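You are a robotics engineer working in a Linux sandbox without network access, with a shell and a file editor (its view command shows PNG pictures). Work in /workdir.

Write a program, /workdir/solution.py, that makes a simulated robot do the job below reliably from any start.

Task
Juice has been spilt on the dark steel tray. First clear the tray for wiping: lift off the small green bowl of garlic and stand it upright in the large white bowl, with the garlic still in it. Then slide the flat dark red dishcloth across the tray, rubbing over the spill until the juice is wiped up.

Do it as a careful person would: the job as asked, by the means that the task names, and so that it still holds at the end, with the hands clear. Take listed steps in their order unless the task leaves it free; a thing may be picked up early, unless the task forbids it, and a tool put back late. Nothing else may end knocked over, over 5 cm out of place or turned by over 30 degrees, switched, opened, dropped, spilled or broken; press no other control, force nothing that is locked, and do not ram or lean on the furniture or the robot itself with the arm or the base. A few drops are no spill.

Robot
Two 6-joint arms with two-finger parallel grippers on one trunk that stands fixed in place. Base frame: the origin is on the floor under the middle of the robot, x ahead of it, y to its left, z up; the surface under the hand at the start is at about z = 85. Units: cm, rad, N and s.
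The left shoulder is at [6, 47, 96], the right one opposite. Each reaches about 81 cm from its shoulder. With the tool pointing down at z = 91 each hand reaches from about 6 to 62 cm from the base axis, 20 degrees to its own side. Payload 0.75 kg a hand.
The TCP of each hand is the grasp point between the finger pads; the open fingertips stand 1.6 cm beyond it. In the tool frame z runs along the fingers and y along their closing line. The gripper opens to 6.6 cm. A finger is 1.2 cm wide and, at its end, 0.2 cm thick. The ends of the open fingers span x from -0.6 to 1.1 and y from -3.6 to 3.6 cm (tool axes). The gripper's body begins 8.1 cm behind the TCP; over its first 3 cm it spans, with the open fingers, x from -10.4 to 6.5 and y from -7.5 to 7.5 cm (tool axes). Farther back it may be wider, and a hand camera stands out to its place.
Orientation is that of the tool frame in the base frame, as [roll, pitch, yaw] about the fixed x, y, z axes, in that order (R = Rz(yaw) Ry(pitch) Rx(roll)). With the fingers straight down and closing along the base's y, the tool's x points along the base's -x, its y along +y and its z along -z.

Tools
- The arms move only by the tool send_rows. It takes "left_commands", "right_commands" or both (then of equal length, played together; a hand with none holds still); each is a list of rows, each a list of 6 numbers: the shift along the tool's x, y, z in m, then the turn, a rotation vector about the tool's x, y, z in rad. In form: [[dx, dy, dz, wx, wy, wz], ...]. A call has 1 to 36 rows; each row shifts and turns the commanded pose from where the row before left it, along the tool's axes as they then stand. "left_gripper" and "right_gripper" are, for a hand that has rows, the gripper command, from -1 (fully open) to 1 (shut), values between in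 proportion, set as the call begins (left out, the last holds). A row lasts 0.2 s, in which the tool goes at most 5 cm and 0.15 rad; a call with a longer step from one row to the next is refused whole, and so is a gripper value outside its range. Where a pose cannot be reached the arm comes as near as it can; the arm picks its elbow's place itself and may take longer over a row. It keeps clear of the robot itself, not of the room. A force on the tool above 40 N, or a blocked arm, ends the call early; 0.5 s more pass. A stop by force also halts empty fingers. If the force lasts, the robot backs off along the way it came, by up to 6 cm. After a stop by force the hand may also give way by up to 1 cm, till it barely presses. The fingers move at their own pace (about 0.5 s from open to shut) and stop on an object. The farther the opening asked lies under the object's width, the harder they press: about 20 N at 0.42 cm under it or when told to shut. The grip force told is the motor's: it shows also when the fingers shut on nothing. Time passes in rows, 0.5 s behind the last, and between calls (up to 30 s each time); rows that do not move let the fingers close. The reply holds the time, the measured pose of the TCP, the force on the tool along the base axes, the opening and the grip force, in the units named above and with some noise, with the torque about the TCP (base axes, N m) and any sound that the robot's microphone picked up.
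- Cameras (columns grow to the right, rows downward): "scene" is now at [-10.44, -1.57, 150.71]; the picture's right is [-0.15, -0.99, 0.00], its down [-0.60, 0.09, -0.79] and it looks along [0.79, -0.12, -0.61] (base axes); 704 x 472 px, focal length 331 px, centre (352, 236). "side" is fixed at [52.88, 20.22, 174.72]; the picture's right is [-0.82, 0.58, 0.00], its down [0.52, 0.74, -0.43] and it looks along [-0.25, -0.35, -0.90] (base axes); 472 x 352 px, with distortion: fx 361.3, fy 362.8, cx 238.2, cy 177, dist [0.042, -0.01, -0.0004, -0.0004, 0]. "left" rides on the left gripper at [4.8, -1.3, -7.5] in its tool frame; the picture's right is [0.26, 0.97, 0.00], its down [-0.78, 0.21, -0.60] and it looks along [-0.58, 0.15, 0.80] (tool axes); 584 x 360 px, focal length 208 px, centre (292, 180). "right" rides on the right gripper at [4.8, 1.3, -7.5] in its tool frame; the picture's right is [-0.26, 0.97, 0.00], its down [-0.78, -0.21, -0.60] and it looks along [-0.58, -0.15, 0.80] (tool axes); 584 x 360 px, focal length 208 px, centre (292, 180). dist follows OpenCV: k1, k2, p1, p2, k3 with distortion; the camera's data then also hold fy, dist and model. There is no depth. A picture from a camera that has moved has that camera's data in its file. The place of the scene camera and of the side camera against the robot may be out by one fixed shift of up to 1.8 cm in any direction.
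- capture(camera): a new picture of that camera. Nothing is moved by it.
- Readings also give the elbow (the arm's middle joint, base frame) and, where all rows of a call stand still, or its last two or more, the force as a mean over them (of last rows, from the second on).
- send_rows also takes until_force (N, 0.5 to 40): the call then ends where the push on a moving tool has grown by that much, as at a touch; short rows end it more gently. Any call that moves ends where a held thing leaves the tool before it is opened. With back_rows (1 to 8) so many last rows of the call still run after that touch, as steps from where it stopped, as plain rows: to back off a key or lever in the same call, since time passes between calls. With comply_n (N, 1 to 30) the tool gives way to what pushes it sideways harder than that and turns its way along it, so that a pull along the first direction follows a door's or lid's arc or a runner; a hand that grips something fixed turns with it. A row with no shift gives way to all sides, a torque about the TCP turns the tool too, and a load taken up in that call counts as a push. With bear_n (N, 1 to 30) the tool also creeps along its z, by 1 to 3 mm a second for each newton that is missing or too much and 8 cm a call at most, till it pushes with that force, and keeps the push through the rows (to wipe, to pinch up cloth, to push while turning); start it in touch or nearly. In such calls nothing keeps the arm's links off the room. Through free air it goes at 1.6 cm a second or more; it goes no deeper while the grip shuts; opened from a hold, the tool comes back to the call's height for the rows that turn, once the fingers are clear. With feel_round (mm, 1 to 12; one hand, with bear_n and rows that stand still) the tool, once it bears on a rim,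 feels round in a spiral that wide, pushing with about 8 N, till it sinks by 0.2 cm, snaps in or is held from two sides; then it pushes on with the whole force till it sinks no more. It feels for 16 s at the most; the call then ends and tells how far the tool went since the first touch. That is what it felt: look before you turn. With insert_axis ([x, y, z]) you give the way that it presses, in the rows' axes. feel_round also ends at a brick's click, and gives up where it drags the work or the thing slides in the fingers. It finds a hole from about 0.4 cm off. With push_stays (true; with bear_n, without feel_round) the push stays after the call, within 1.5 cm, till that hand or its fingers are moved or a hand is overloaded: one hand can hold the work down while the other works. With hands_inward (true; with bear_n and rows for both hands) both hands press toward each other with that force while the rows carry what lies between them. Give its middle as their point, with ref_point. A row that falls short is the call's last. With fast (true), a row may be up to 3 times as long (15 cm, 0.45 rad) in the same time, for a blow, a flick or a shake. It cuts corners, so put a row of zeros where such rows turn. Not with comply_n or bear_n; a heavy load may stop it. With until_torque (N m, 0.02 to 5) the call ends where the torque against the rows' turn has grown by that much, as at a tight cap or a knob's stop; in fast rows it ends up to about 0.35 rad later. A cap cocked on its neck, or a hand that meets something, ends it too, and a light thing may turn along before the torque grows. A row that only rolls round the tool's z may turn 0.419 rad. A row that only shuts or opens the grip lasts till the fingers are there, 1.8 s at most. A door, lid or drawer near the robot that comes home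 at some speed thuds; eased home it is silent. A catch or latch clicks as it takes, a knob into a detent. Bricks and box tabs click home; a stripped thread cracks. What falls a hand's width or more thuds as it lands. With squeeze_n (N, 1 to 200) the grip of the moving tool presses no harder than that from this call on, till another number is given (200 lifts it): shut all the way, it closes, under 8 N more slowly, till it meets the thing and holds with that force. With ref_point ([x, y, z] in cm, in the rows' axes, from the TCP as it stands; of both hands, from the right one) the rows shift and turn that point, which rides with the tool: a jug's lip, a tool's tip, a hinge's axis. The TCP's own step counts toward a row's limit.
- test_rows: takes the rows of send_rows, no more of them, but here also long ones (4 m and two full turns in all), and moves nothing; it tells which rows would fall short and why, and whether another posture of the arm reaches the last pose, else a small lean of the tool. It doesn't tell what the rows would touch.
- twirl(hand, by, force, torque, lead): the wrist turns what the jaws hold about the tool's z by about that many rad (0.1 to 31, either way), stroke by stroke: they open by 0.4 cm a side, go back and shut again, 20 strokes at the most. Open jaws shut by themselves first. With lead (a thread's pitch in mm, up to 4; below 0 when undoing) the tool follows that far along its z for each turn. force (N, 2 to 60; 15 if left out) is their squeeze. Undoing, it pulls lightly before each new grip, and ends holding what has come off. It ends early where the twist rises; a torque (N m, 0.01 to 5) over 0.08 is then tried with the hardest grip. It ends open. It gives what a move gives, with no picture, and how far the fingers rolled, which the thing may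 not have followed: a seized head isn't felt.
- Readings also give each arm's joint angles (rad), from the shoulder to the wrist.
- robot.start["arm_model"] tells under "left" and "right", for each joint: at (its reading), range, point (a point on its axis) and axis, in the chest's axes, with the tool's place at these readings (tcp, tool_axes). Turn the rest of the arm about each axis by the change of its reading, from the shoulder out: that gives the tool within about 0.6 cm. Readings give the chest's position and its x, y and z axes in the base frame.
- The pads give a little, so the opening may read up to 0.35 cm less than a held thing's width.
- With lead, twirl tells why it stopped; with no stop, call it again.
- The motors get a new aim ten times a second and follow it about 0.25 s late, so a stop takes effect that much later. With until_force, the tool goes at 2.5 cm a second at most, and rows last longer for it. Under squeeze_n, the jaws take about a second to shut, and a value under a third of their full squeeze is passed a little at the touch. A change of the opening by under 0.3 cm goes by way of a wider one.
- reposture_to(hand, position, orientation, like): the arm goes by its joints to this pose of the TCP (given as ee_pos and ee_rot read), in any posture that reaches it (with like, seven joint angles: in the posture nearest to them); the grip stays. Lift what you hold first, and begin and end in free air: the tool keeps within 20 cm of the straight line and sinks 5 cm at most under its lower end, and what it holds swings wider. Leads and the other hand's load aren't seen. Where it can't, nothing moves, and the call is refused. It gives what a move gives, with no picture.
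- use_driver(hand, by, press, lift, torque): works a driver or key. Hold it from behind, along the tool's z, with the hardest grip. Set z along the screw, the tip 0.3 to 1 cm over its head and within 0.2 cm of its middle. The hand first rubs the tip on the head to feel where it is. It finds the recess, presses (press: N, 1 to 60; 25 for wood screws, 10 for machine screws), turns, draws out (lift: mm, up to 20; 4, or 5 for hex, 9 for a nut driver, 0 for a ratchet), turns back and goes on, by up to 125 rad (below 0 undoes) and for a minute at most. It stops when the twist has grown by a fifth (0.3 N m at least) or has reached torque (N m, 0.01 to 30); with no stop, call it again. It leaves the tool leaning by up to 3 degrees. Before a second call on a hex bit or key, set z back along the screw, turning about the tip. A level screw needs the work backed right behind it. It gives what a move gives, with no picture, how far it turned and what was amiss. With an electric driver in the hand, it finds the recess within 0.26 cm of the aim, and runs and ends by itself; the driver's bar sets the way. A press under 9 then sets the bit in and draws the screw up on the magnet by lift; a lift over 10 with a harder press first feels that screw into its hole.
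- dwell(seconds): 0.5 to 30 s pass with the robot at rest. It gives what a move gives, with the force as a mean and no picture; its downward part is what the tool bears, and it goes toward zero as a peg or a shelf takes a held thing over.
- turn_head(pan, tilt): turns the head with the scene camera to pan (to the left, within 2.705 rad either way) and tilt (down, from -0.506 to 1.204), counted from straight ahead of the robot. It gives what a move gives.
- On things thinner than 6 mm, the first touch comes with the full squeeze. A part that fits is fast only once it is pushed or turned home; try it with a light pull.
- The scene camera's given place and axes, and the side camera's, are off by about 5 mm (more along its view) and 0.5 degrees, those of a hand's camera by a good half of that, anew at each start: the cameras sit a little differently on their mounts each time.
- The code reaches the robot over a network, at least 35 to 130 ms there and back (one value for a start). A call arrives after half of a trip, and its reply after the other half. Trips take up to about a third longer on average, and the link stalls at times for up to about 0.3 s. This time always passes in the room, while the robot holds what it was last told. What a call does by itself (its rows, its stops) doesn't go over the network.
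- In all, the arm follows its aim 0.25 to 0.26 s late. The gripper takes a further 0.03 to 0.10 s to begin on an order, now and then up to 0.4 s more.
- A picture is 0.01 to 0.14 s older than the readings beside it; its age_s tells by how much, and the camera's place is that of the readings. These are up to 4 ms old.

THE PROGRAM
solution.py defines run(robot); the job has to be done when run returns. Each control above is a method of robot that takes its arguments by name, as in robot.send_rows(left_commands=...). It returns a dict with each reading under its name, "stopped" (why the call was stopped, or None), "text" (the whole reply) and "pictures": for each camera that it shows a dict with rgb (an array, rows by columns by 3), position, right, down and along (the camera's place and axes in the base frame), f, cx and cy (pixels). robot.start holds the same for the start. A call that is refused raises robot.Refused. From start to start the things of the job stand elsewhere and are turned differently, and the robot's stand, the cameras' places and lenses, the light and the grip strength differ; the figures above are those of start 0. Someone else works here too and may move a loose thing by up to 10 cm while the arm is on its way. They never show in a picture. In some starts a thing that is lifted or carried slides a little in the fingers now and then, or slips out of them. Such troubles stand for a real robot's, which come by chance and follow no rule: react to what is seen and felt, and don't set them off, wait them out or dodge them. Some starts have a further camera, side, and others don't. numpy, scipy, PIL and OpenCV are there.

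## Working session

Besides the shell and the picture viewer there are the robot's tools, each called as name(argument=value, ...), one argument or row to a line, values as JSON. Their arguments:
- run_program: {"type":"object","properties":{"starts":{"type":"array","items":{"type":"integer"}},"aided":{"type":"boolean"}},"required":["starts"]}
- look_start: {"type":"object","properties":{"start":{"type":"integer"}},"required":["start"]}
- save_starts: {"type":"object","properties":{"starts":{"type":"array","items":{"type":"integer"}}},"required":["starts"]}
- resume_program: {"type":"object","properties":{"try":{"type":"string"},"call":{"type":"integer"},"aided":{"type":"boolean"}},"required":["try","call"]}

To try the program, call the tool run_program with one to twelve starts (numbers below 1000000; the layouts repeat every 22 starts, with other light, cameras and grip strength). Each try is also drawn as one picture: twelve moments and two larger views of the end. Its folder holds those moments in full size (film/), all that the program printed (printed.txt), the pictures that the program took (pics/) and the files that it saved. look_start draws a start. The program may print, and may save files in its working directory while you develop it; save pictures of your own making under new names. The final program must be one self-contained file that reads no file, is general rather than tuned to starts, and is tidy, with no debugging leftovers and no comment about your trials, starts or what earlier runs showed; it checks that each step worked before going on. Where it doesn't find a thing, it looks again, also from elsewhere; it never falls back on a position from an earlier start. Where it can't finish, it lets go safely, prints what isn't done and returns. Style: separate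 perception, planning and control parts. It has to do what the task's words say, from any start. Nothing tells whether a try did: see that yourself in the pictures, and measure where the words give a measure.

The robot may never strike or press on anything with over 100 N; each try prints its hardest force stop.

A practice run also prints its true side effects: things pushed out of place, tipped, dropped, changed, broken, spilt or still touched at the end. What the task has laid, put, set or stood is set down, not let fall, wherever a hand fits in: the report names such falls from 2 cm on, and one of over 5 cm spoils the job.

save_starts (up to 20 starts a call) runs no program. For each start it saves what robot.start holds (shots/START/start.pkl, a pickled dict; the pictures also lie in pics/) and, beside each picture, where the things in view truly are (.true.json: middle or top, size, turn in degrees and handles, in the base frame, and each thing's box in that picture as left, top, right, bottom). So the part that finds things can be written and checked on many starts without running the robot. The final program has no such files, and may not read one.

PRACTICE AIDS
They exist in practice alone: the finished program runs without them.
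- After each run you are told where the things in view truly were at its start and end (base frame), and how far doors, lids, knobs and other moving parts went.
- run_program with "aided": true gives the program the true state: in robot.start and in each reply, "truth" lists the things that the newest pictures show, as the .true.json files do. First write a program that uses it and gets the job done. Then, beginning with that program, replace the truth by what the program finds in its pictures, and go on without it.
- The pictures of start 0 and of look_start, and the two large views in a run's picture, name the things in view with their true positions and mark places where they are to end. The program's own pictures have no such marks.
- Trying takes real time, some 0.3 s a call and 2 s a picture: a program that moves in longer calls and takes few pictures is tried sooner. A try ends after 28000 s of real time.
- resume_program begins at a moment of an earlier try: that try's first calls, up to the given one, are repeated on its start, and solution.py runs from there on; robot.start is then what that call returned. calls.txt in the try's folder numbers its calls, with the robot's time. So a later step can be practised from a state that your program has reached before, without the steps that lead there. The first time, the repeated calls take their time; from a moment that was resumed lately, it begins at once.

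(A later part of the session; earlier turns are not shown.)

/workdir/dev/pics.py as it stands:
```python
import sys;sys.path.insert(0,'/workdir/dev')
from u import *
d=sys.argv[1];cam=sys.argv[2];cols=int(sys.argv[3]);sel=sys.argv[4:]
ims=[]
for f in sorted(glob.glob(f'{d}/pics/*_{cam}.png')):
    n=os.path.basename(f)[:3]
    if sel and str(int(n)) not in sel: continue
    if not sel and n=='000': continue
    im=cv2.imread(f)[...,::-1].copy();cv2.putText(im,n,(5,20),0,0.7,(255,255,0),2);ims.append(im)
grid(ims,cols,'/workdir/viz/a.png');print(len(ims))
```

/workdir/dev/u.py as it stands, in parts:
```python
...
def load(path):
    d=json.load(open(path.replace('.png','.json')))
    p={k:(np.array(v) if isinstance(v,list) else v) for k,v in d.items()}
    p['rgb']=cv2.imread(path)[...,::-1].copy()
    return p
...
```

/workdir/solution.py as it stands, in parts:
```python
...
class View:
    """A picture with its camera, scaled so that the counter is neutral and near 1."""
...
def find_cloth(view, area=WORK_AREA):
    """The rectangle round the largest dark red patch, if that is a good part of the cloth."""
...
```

View /workdir/viz/b.png

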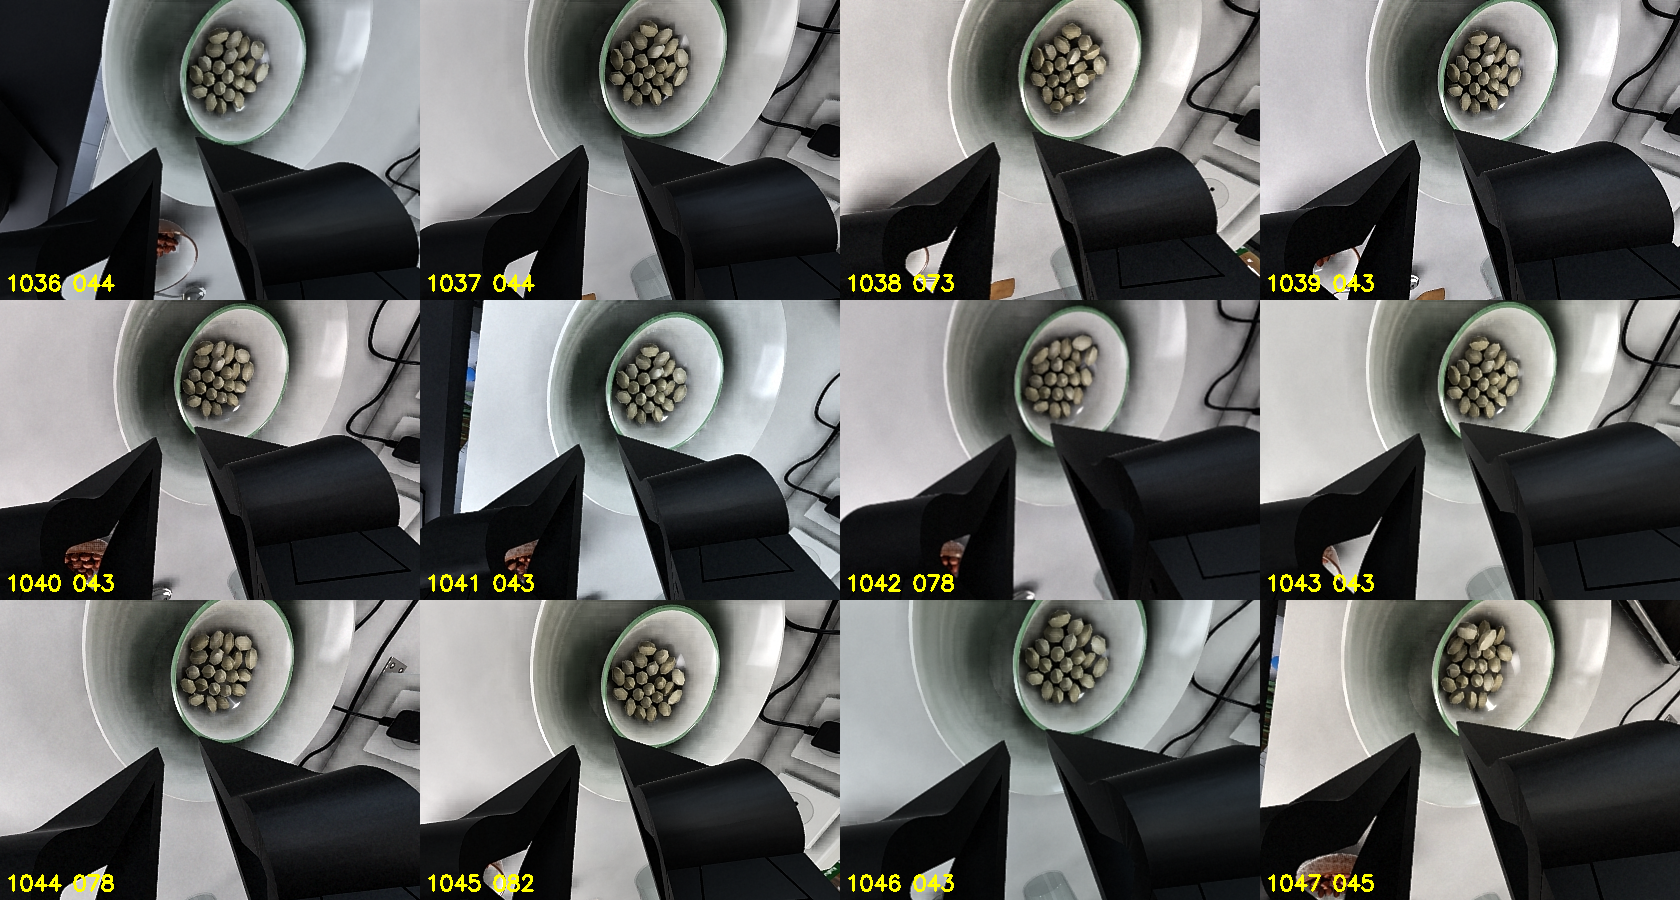

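View /workdir/runs/039_start1040/film.png

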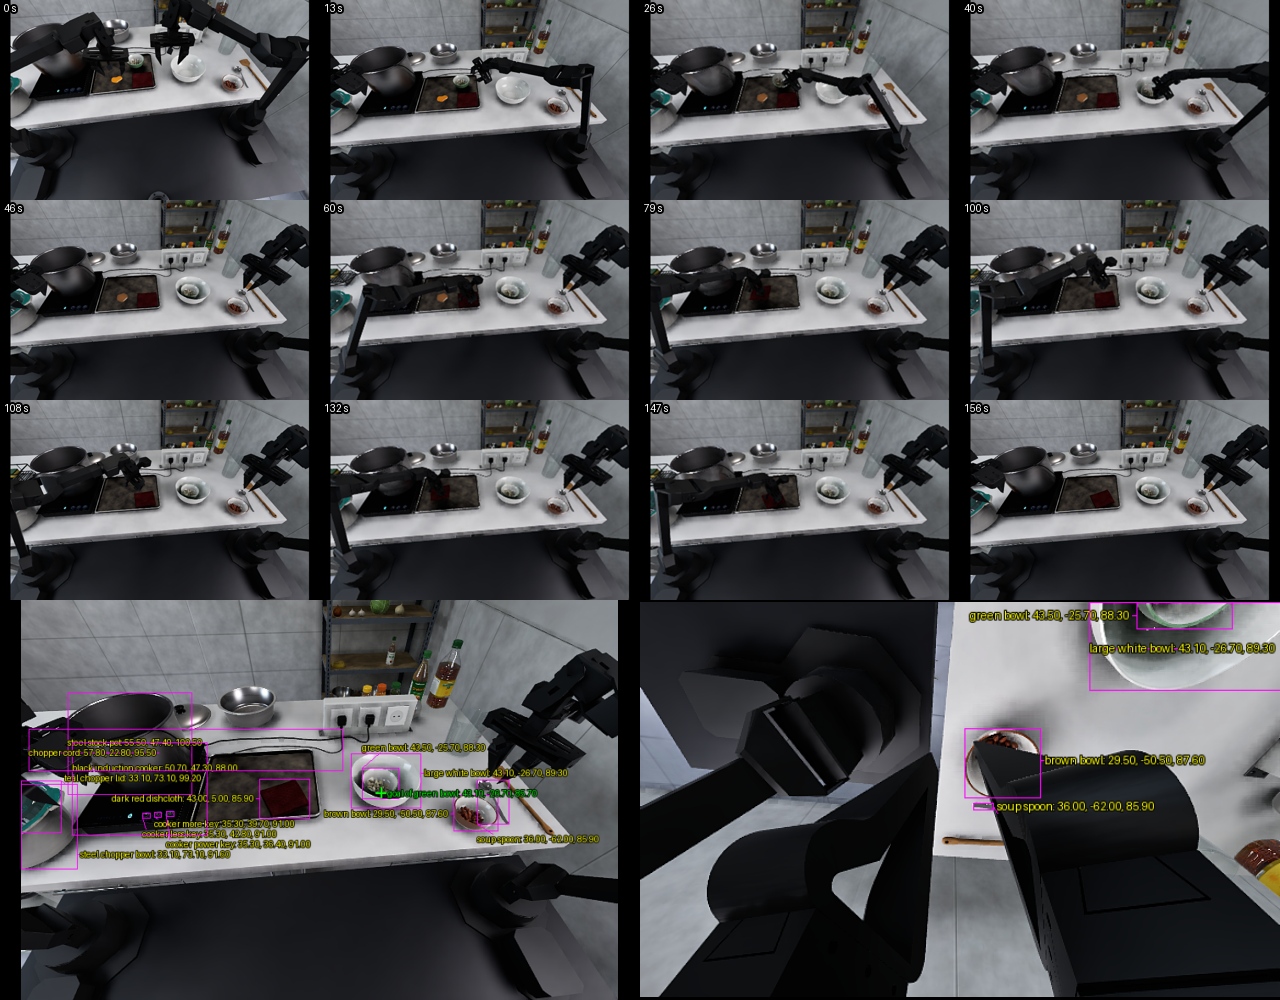

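```bash
cd /workdir && python3 dev/pics.py runs/039_start1040 left 3 50 54 56 66 76 80 82 92; cat > /tmp/cl.py <<'E'
import sys,glob,json,numpy as np,cv2
sys.path.insert(0,'/workdir')
import solution as S
from PIL import Image
def pic(f):
    j=json.load(open(f[:-4]+'.json')); j['rgb']=np.array(Image.open(f).convert('RGB')); return j
for d in sorted(glob.glob('/workdir/runs/03[89]_*')+glob.glob('/workdir/runs/023_*')):
    fs=sorted(glob.glob(d+'/pics/*_scene.png'))
    out=[]
    for f in (fs[-5],fs[-3],fs[-1]):
        c=S.find_cloth(S.View(pic(f)))
        out.append(None if c is None else (np.round(c.centre,1).tolist(),round(np.degrees(c.yaw))))
    print(d.split('/')[-1],out)
E
python3 /tmp/cl.py
```

```text
8
023_start1012 [([40.8, 2.7], 0), ([41.3, 3.7], -1), ([41.3, 4.0], -1)]
023_start1013 [([41.7, 2.0], 0), ([42.5, 2.4], 0), ([42.7, 2.7], 0)]
023_start1014 [([42.2, 0.9], 0), ([42.9, 2.1], -2), ([43.3, 2.4], 0)]
023_start1015 [([41.7, -3.2], 0), ([42.2, -2.8], -4), ([42.9, -2.4], 0)]
023_start1016 [([42.2, 1.7], 0), ([43.0, 3.1], -1), ([43.4, 3.4], 0)]
023_start1017 [([42.8, 0.5], 0), ([43.3, 1.4], 0), ([43.5, 1.1], 0)]
023_start1018 [([40.3, 2.5], 0), ([39.9, 4.6], 20), ([42.4, 6.6], 22)]
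023_start1019 [([41.5, 1.3], 0), ([42.2, 2.6], -2), ([42.8, 3.5], -1)]
023_start1020 [([46.0, 2.7], 0), ([46.7, 3.4], -1), ([47.0, 3.5], -1)]
023_start1021 [([40.8, 1.6], -1), ([41.5, 2.3], 0), ([42.0, 2.1], -2)]
023_start1022 [([42.7, 2.2], -1), ([43.8, 3.7], -2), ([43.9, 3.8], -2)]
023_start1023 [([46.3, 1.8], 0), ([47.2, 2.1], 0), ([47.6, 2.1], 0)]
038_start1024 [([41.9, 0.7], -1), ([42.7, 1.8], -1), ([43.0, 2.3], -1)]
038_start1025 [([41.0, 1.8], 0), ([41.7, 3.3], -1), ([42.1, 3.5], -1)]
038_start1026 [([42.2, 2.0], 0), ([42.8, 2.6], 0), ([43.2, 3.0], 0)]
038_start1027 [([41.9, 2.1], 0), ([42.2, 3.7], 0), ([42.3, 3.3], 0)]
038_start1028 [([48.8, 0.8], 0), ([49.5, 1.9], -3), ([49.5, 2.1], 0)]
038_start1029 [([43.2, 1.5], -1), ([44.0, 2.2], -2), ([44.2, 2.8], -2)]
038_start1030 [([42.8, 1.4], 0), ([43.3, 3.6], 8), ([43.7, 4.6], 11)]
038_start1031 [([42.2, 1.6], 0), ([43.2, 2.8], -2), ([43.4, 3.2], -2)]
038_start1032 [([42.8, 2.2], -1), ([43.4, 4.0], -1), ([43.6, 4.2], -1)]
038_start1033 [([40.1, -3.8], 0), ([40.6, -3.2], -3), ([41.3, -2.6], 0)]
038_start1034 [([41.4, 0.9], 0), ([42.0, 1.7], 0), ([42.2, 2.2], 0)]
038_start1035 [([40.8, 1.8], 0), ([41.9, 2.7], -1), ([41.7, 2.6], -3)]
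039_start1036 [([41.5, 1.8], 0), ([42.4, 3.2], -2), ([42.3, 3.5], 0)]
039_start1037 [([42.1, -2.0], 0), ([42.9, -0.7], 0), ([43.0, -0.5], 0)]
039_start1038 [([42.3, 1.2], 0), ([42.8, 2.5], -1), ([43.0, 2.7], -1)]
039_start1039 [([42.8, 1.7], 0), ([43.3, 2.8], -1), ([43.6, 3.1], 0)]
039_start1040 [([43.9, 1.8], 0), ([44.4, 3.3], 6), ([44.8, 4.8], 21)]
039_start1041 [([41.0, 2.2], -1), ([41.8, 2.9], -1), ([41.9, 3.2], -2)]
039_start1042 [([47.8, 1.3], 0), ([48.5, 1.9], -1), ([48.7, 2.2], -1)]
039_start1043 [([40.8, -0.2], 0), ([41.5, 0.2], 0), ([41.8, 0.2], -3)]
039_start1044 [([41.4, 1.8], 0), ([42.2, 2.6], -2), ([42.5, 2.6], -1)]
039_start1045 [([46.3, 1.6], 0), ([47.1, 2.4], -1), ([47.2, 2.2], 0)]
039_start1046 [([43.2, 1.9], 0), ([43.8, 3.2], 0), ([44.0, 3.5], -1)]
039_start1047 [([43.1, 2.1], 0), ([43.8, 3.7], -2), ([44.1, 3.9], 0)]
```

View /workdir/viz/a.png

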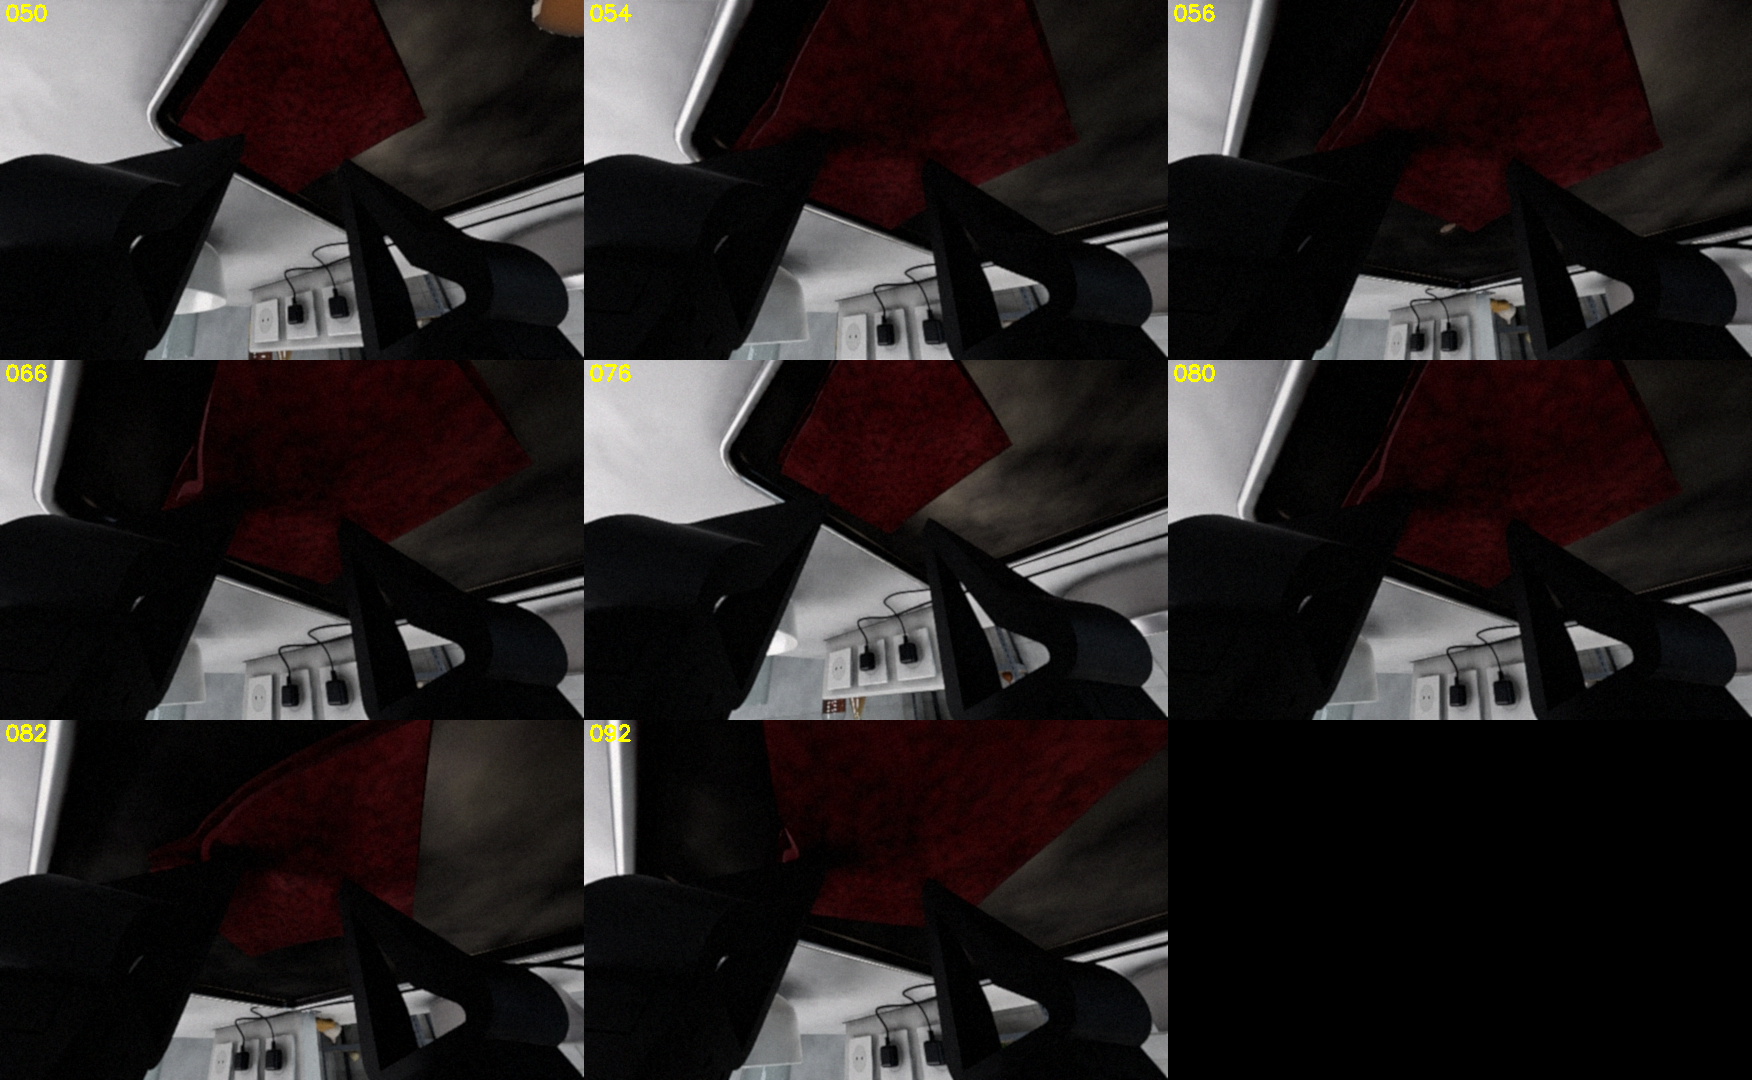

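```bash
cd /workdir && python3 - <<'E'
import cv2,numpy as np,glob
rows=[]
for s in (1038,1047):
    fs=sorted(glob.glob(f"runs/039_start{s}/pics/*_right.png"))[4:10]
    row=[]
    for f in fs:
        im=cv2.resize(cv2.imread(f)[0:300,150:530],None,fx=0.75,fy=0.75); cv2.putText(im,f"{s} {f.split('/')[-1][:3]}",(5,215),0,0.6,(0,255,255),2); row.append(im)
    rows.append(np.hstack(row))
cv2.imwrite("viz/b.png",np.vstack(rows))
E
for s in 1042 1044 1045; do echo $s $(ls runs/039_start$s/pics | grep png | sed -n 5,16p | tr '\n' ' '); done
md5sum solution.py runs/038_start1024/solution.py runs/039_start1047/solution.py; grep -nE "open\(|pickle|imwrite|np\.save|np\.load|truth|import os" solution.py
```

```text
1042 005_scene.png 008_left.png 009_left.png 010_scene.png 012_left.png 014_left.png 025_left.png 027_left.png 029_left.png 033_left.png 039_scene.png 041_right.png
1044 005_scene.png 008_left.png 009_left.png 010_scene.png 012_left.png 014_left.png 025_left.png 027_left.png 030_left.png 033_left.png 040_scene.png 042_right.png
1045 005_scene.png 008_left.png 009_left.png 010_scene.png 012_left.png 014_left.png 025_left.png 027_left.png 030_left.png 033_left.png 043_scene.png 045_right.png
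d72e8ce678014869ee3240a1ea59b4d8  solution.py
d72e8ce678014869ee3240a1ea59b4d8  runs/038_start1024/solution.py
d72e8ce678014869ee3240a1ea59b4d8  runs/039_start1047/solution.py
```

View /workdir/viz/b.png

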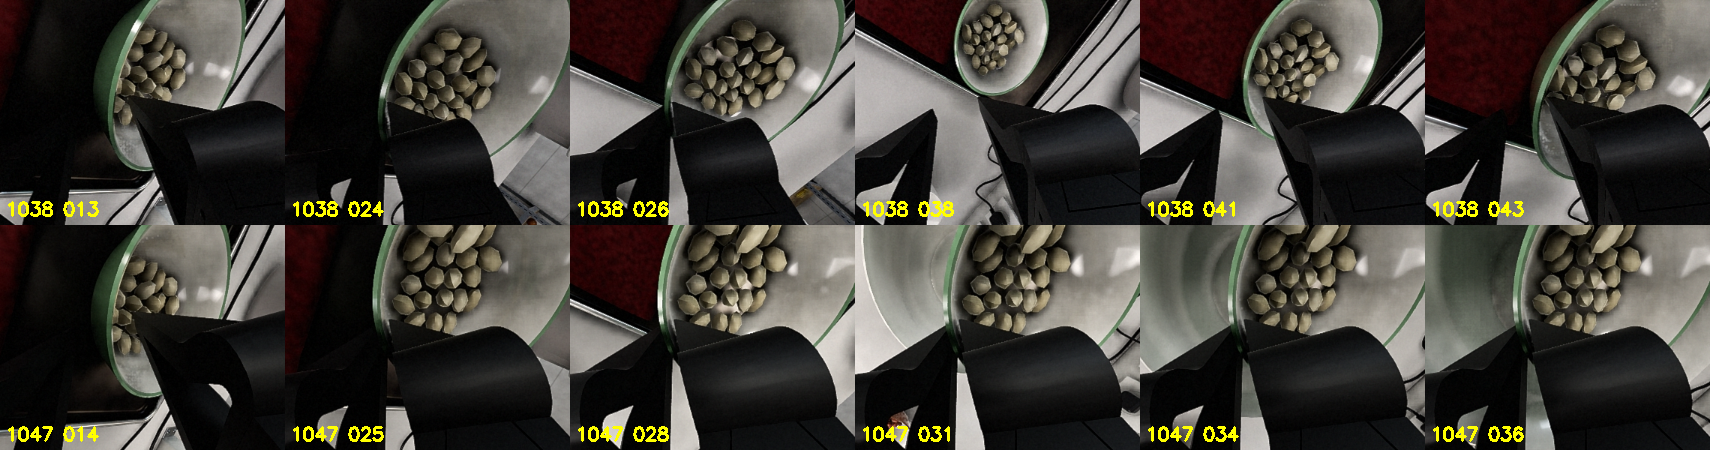

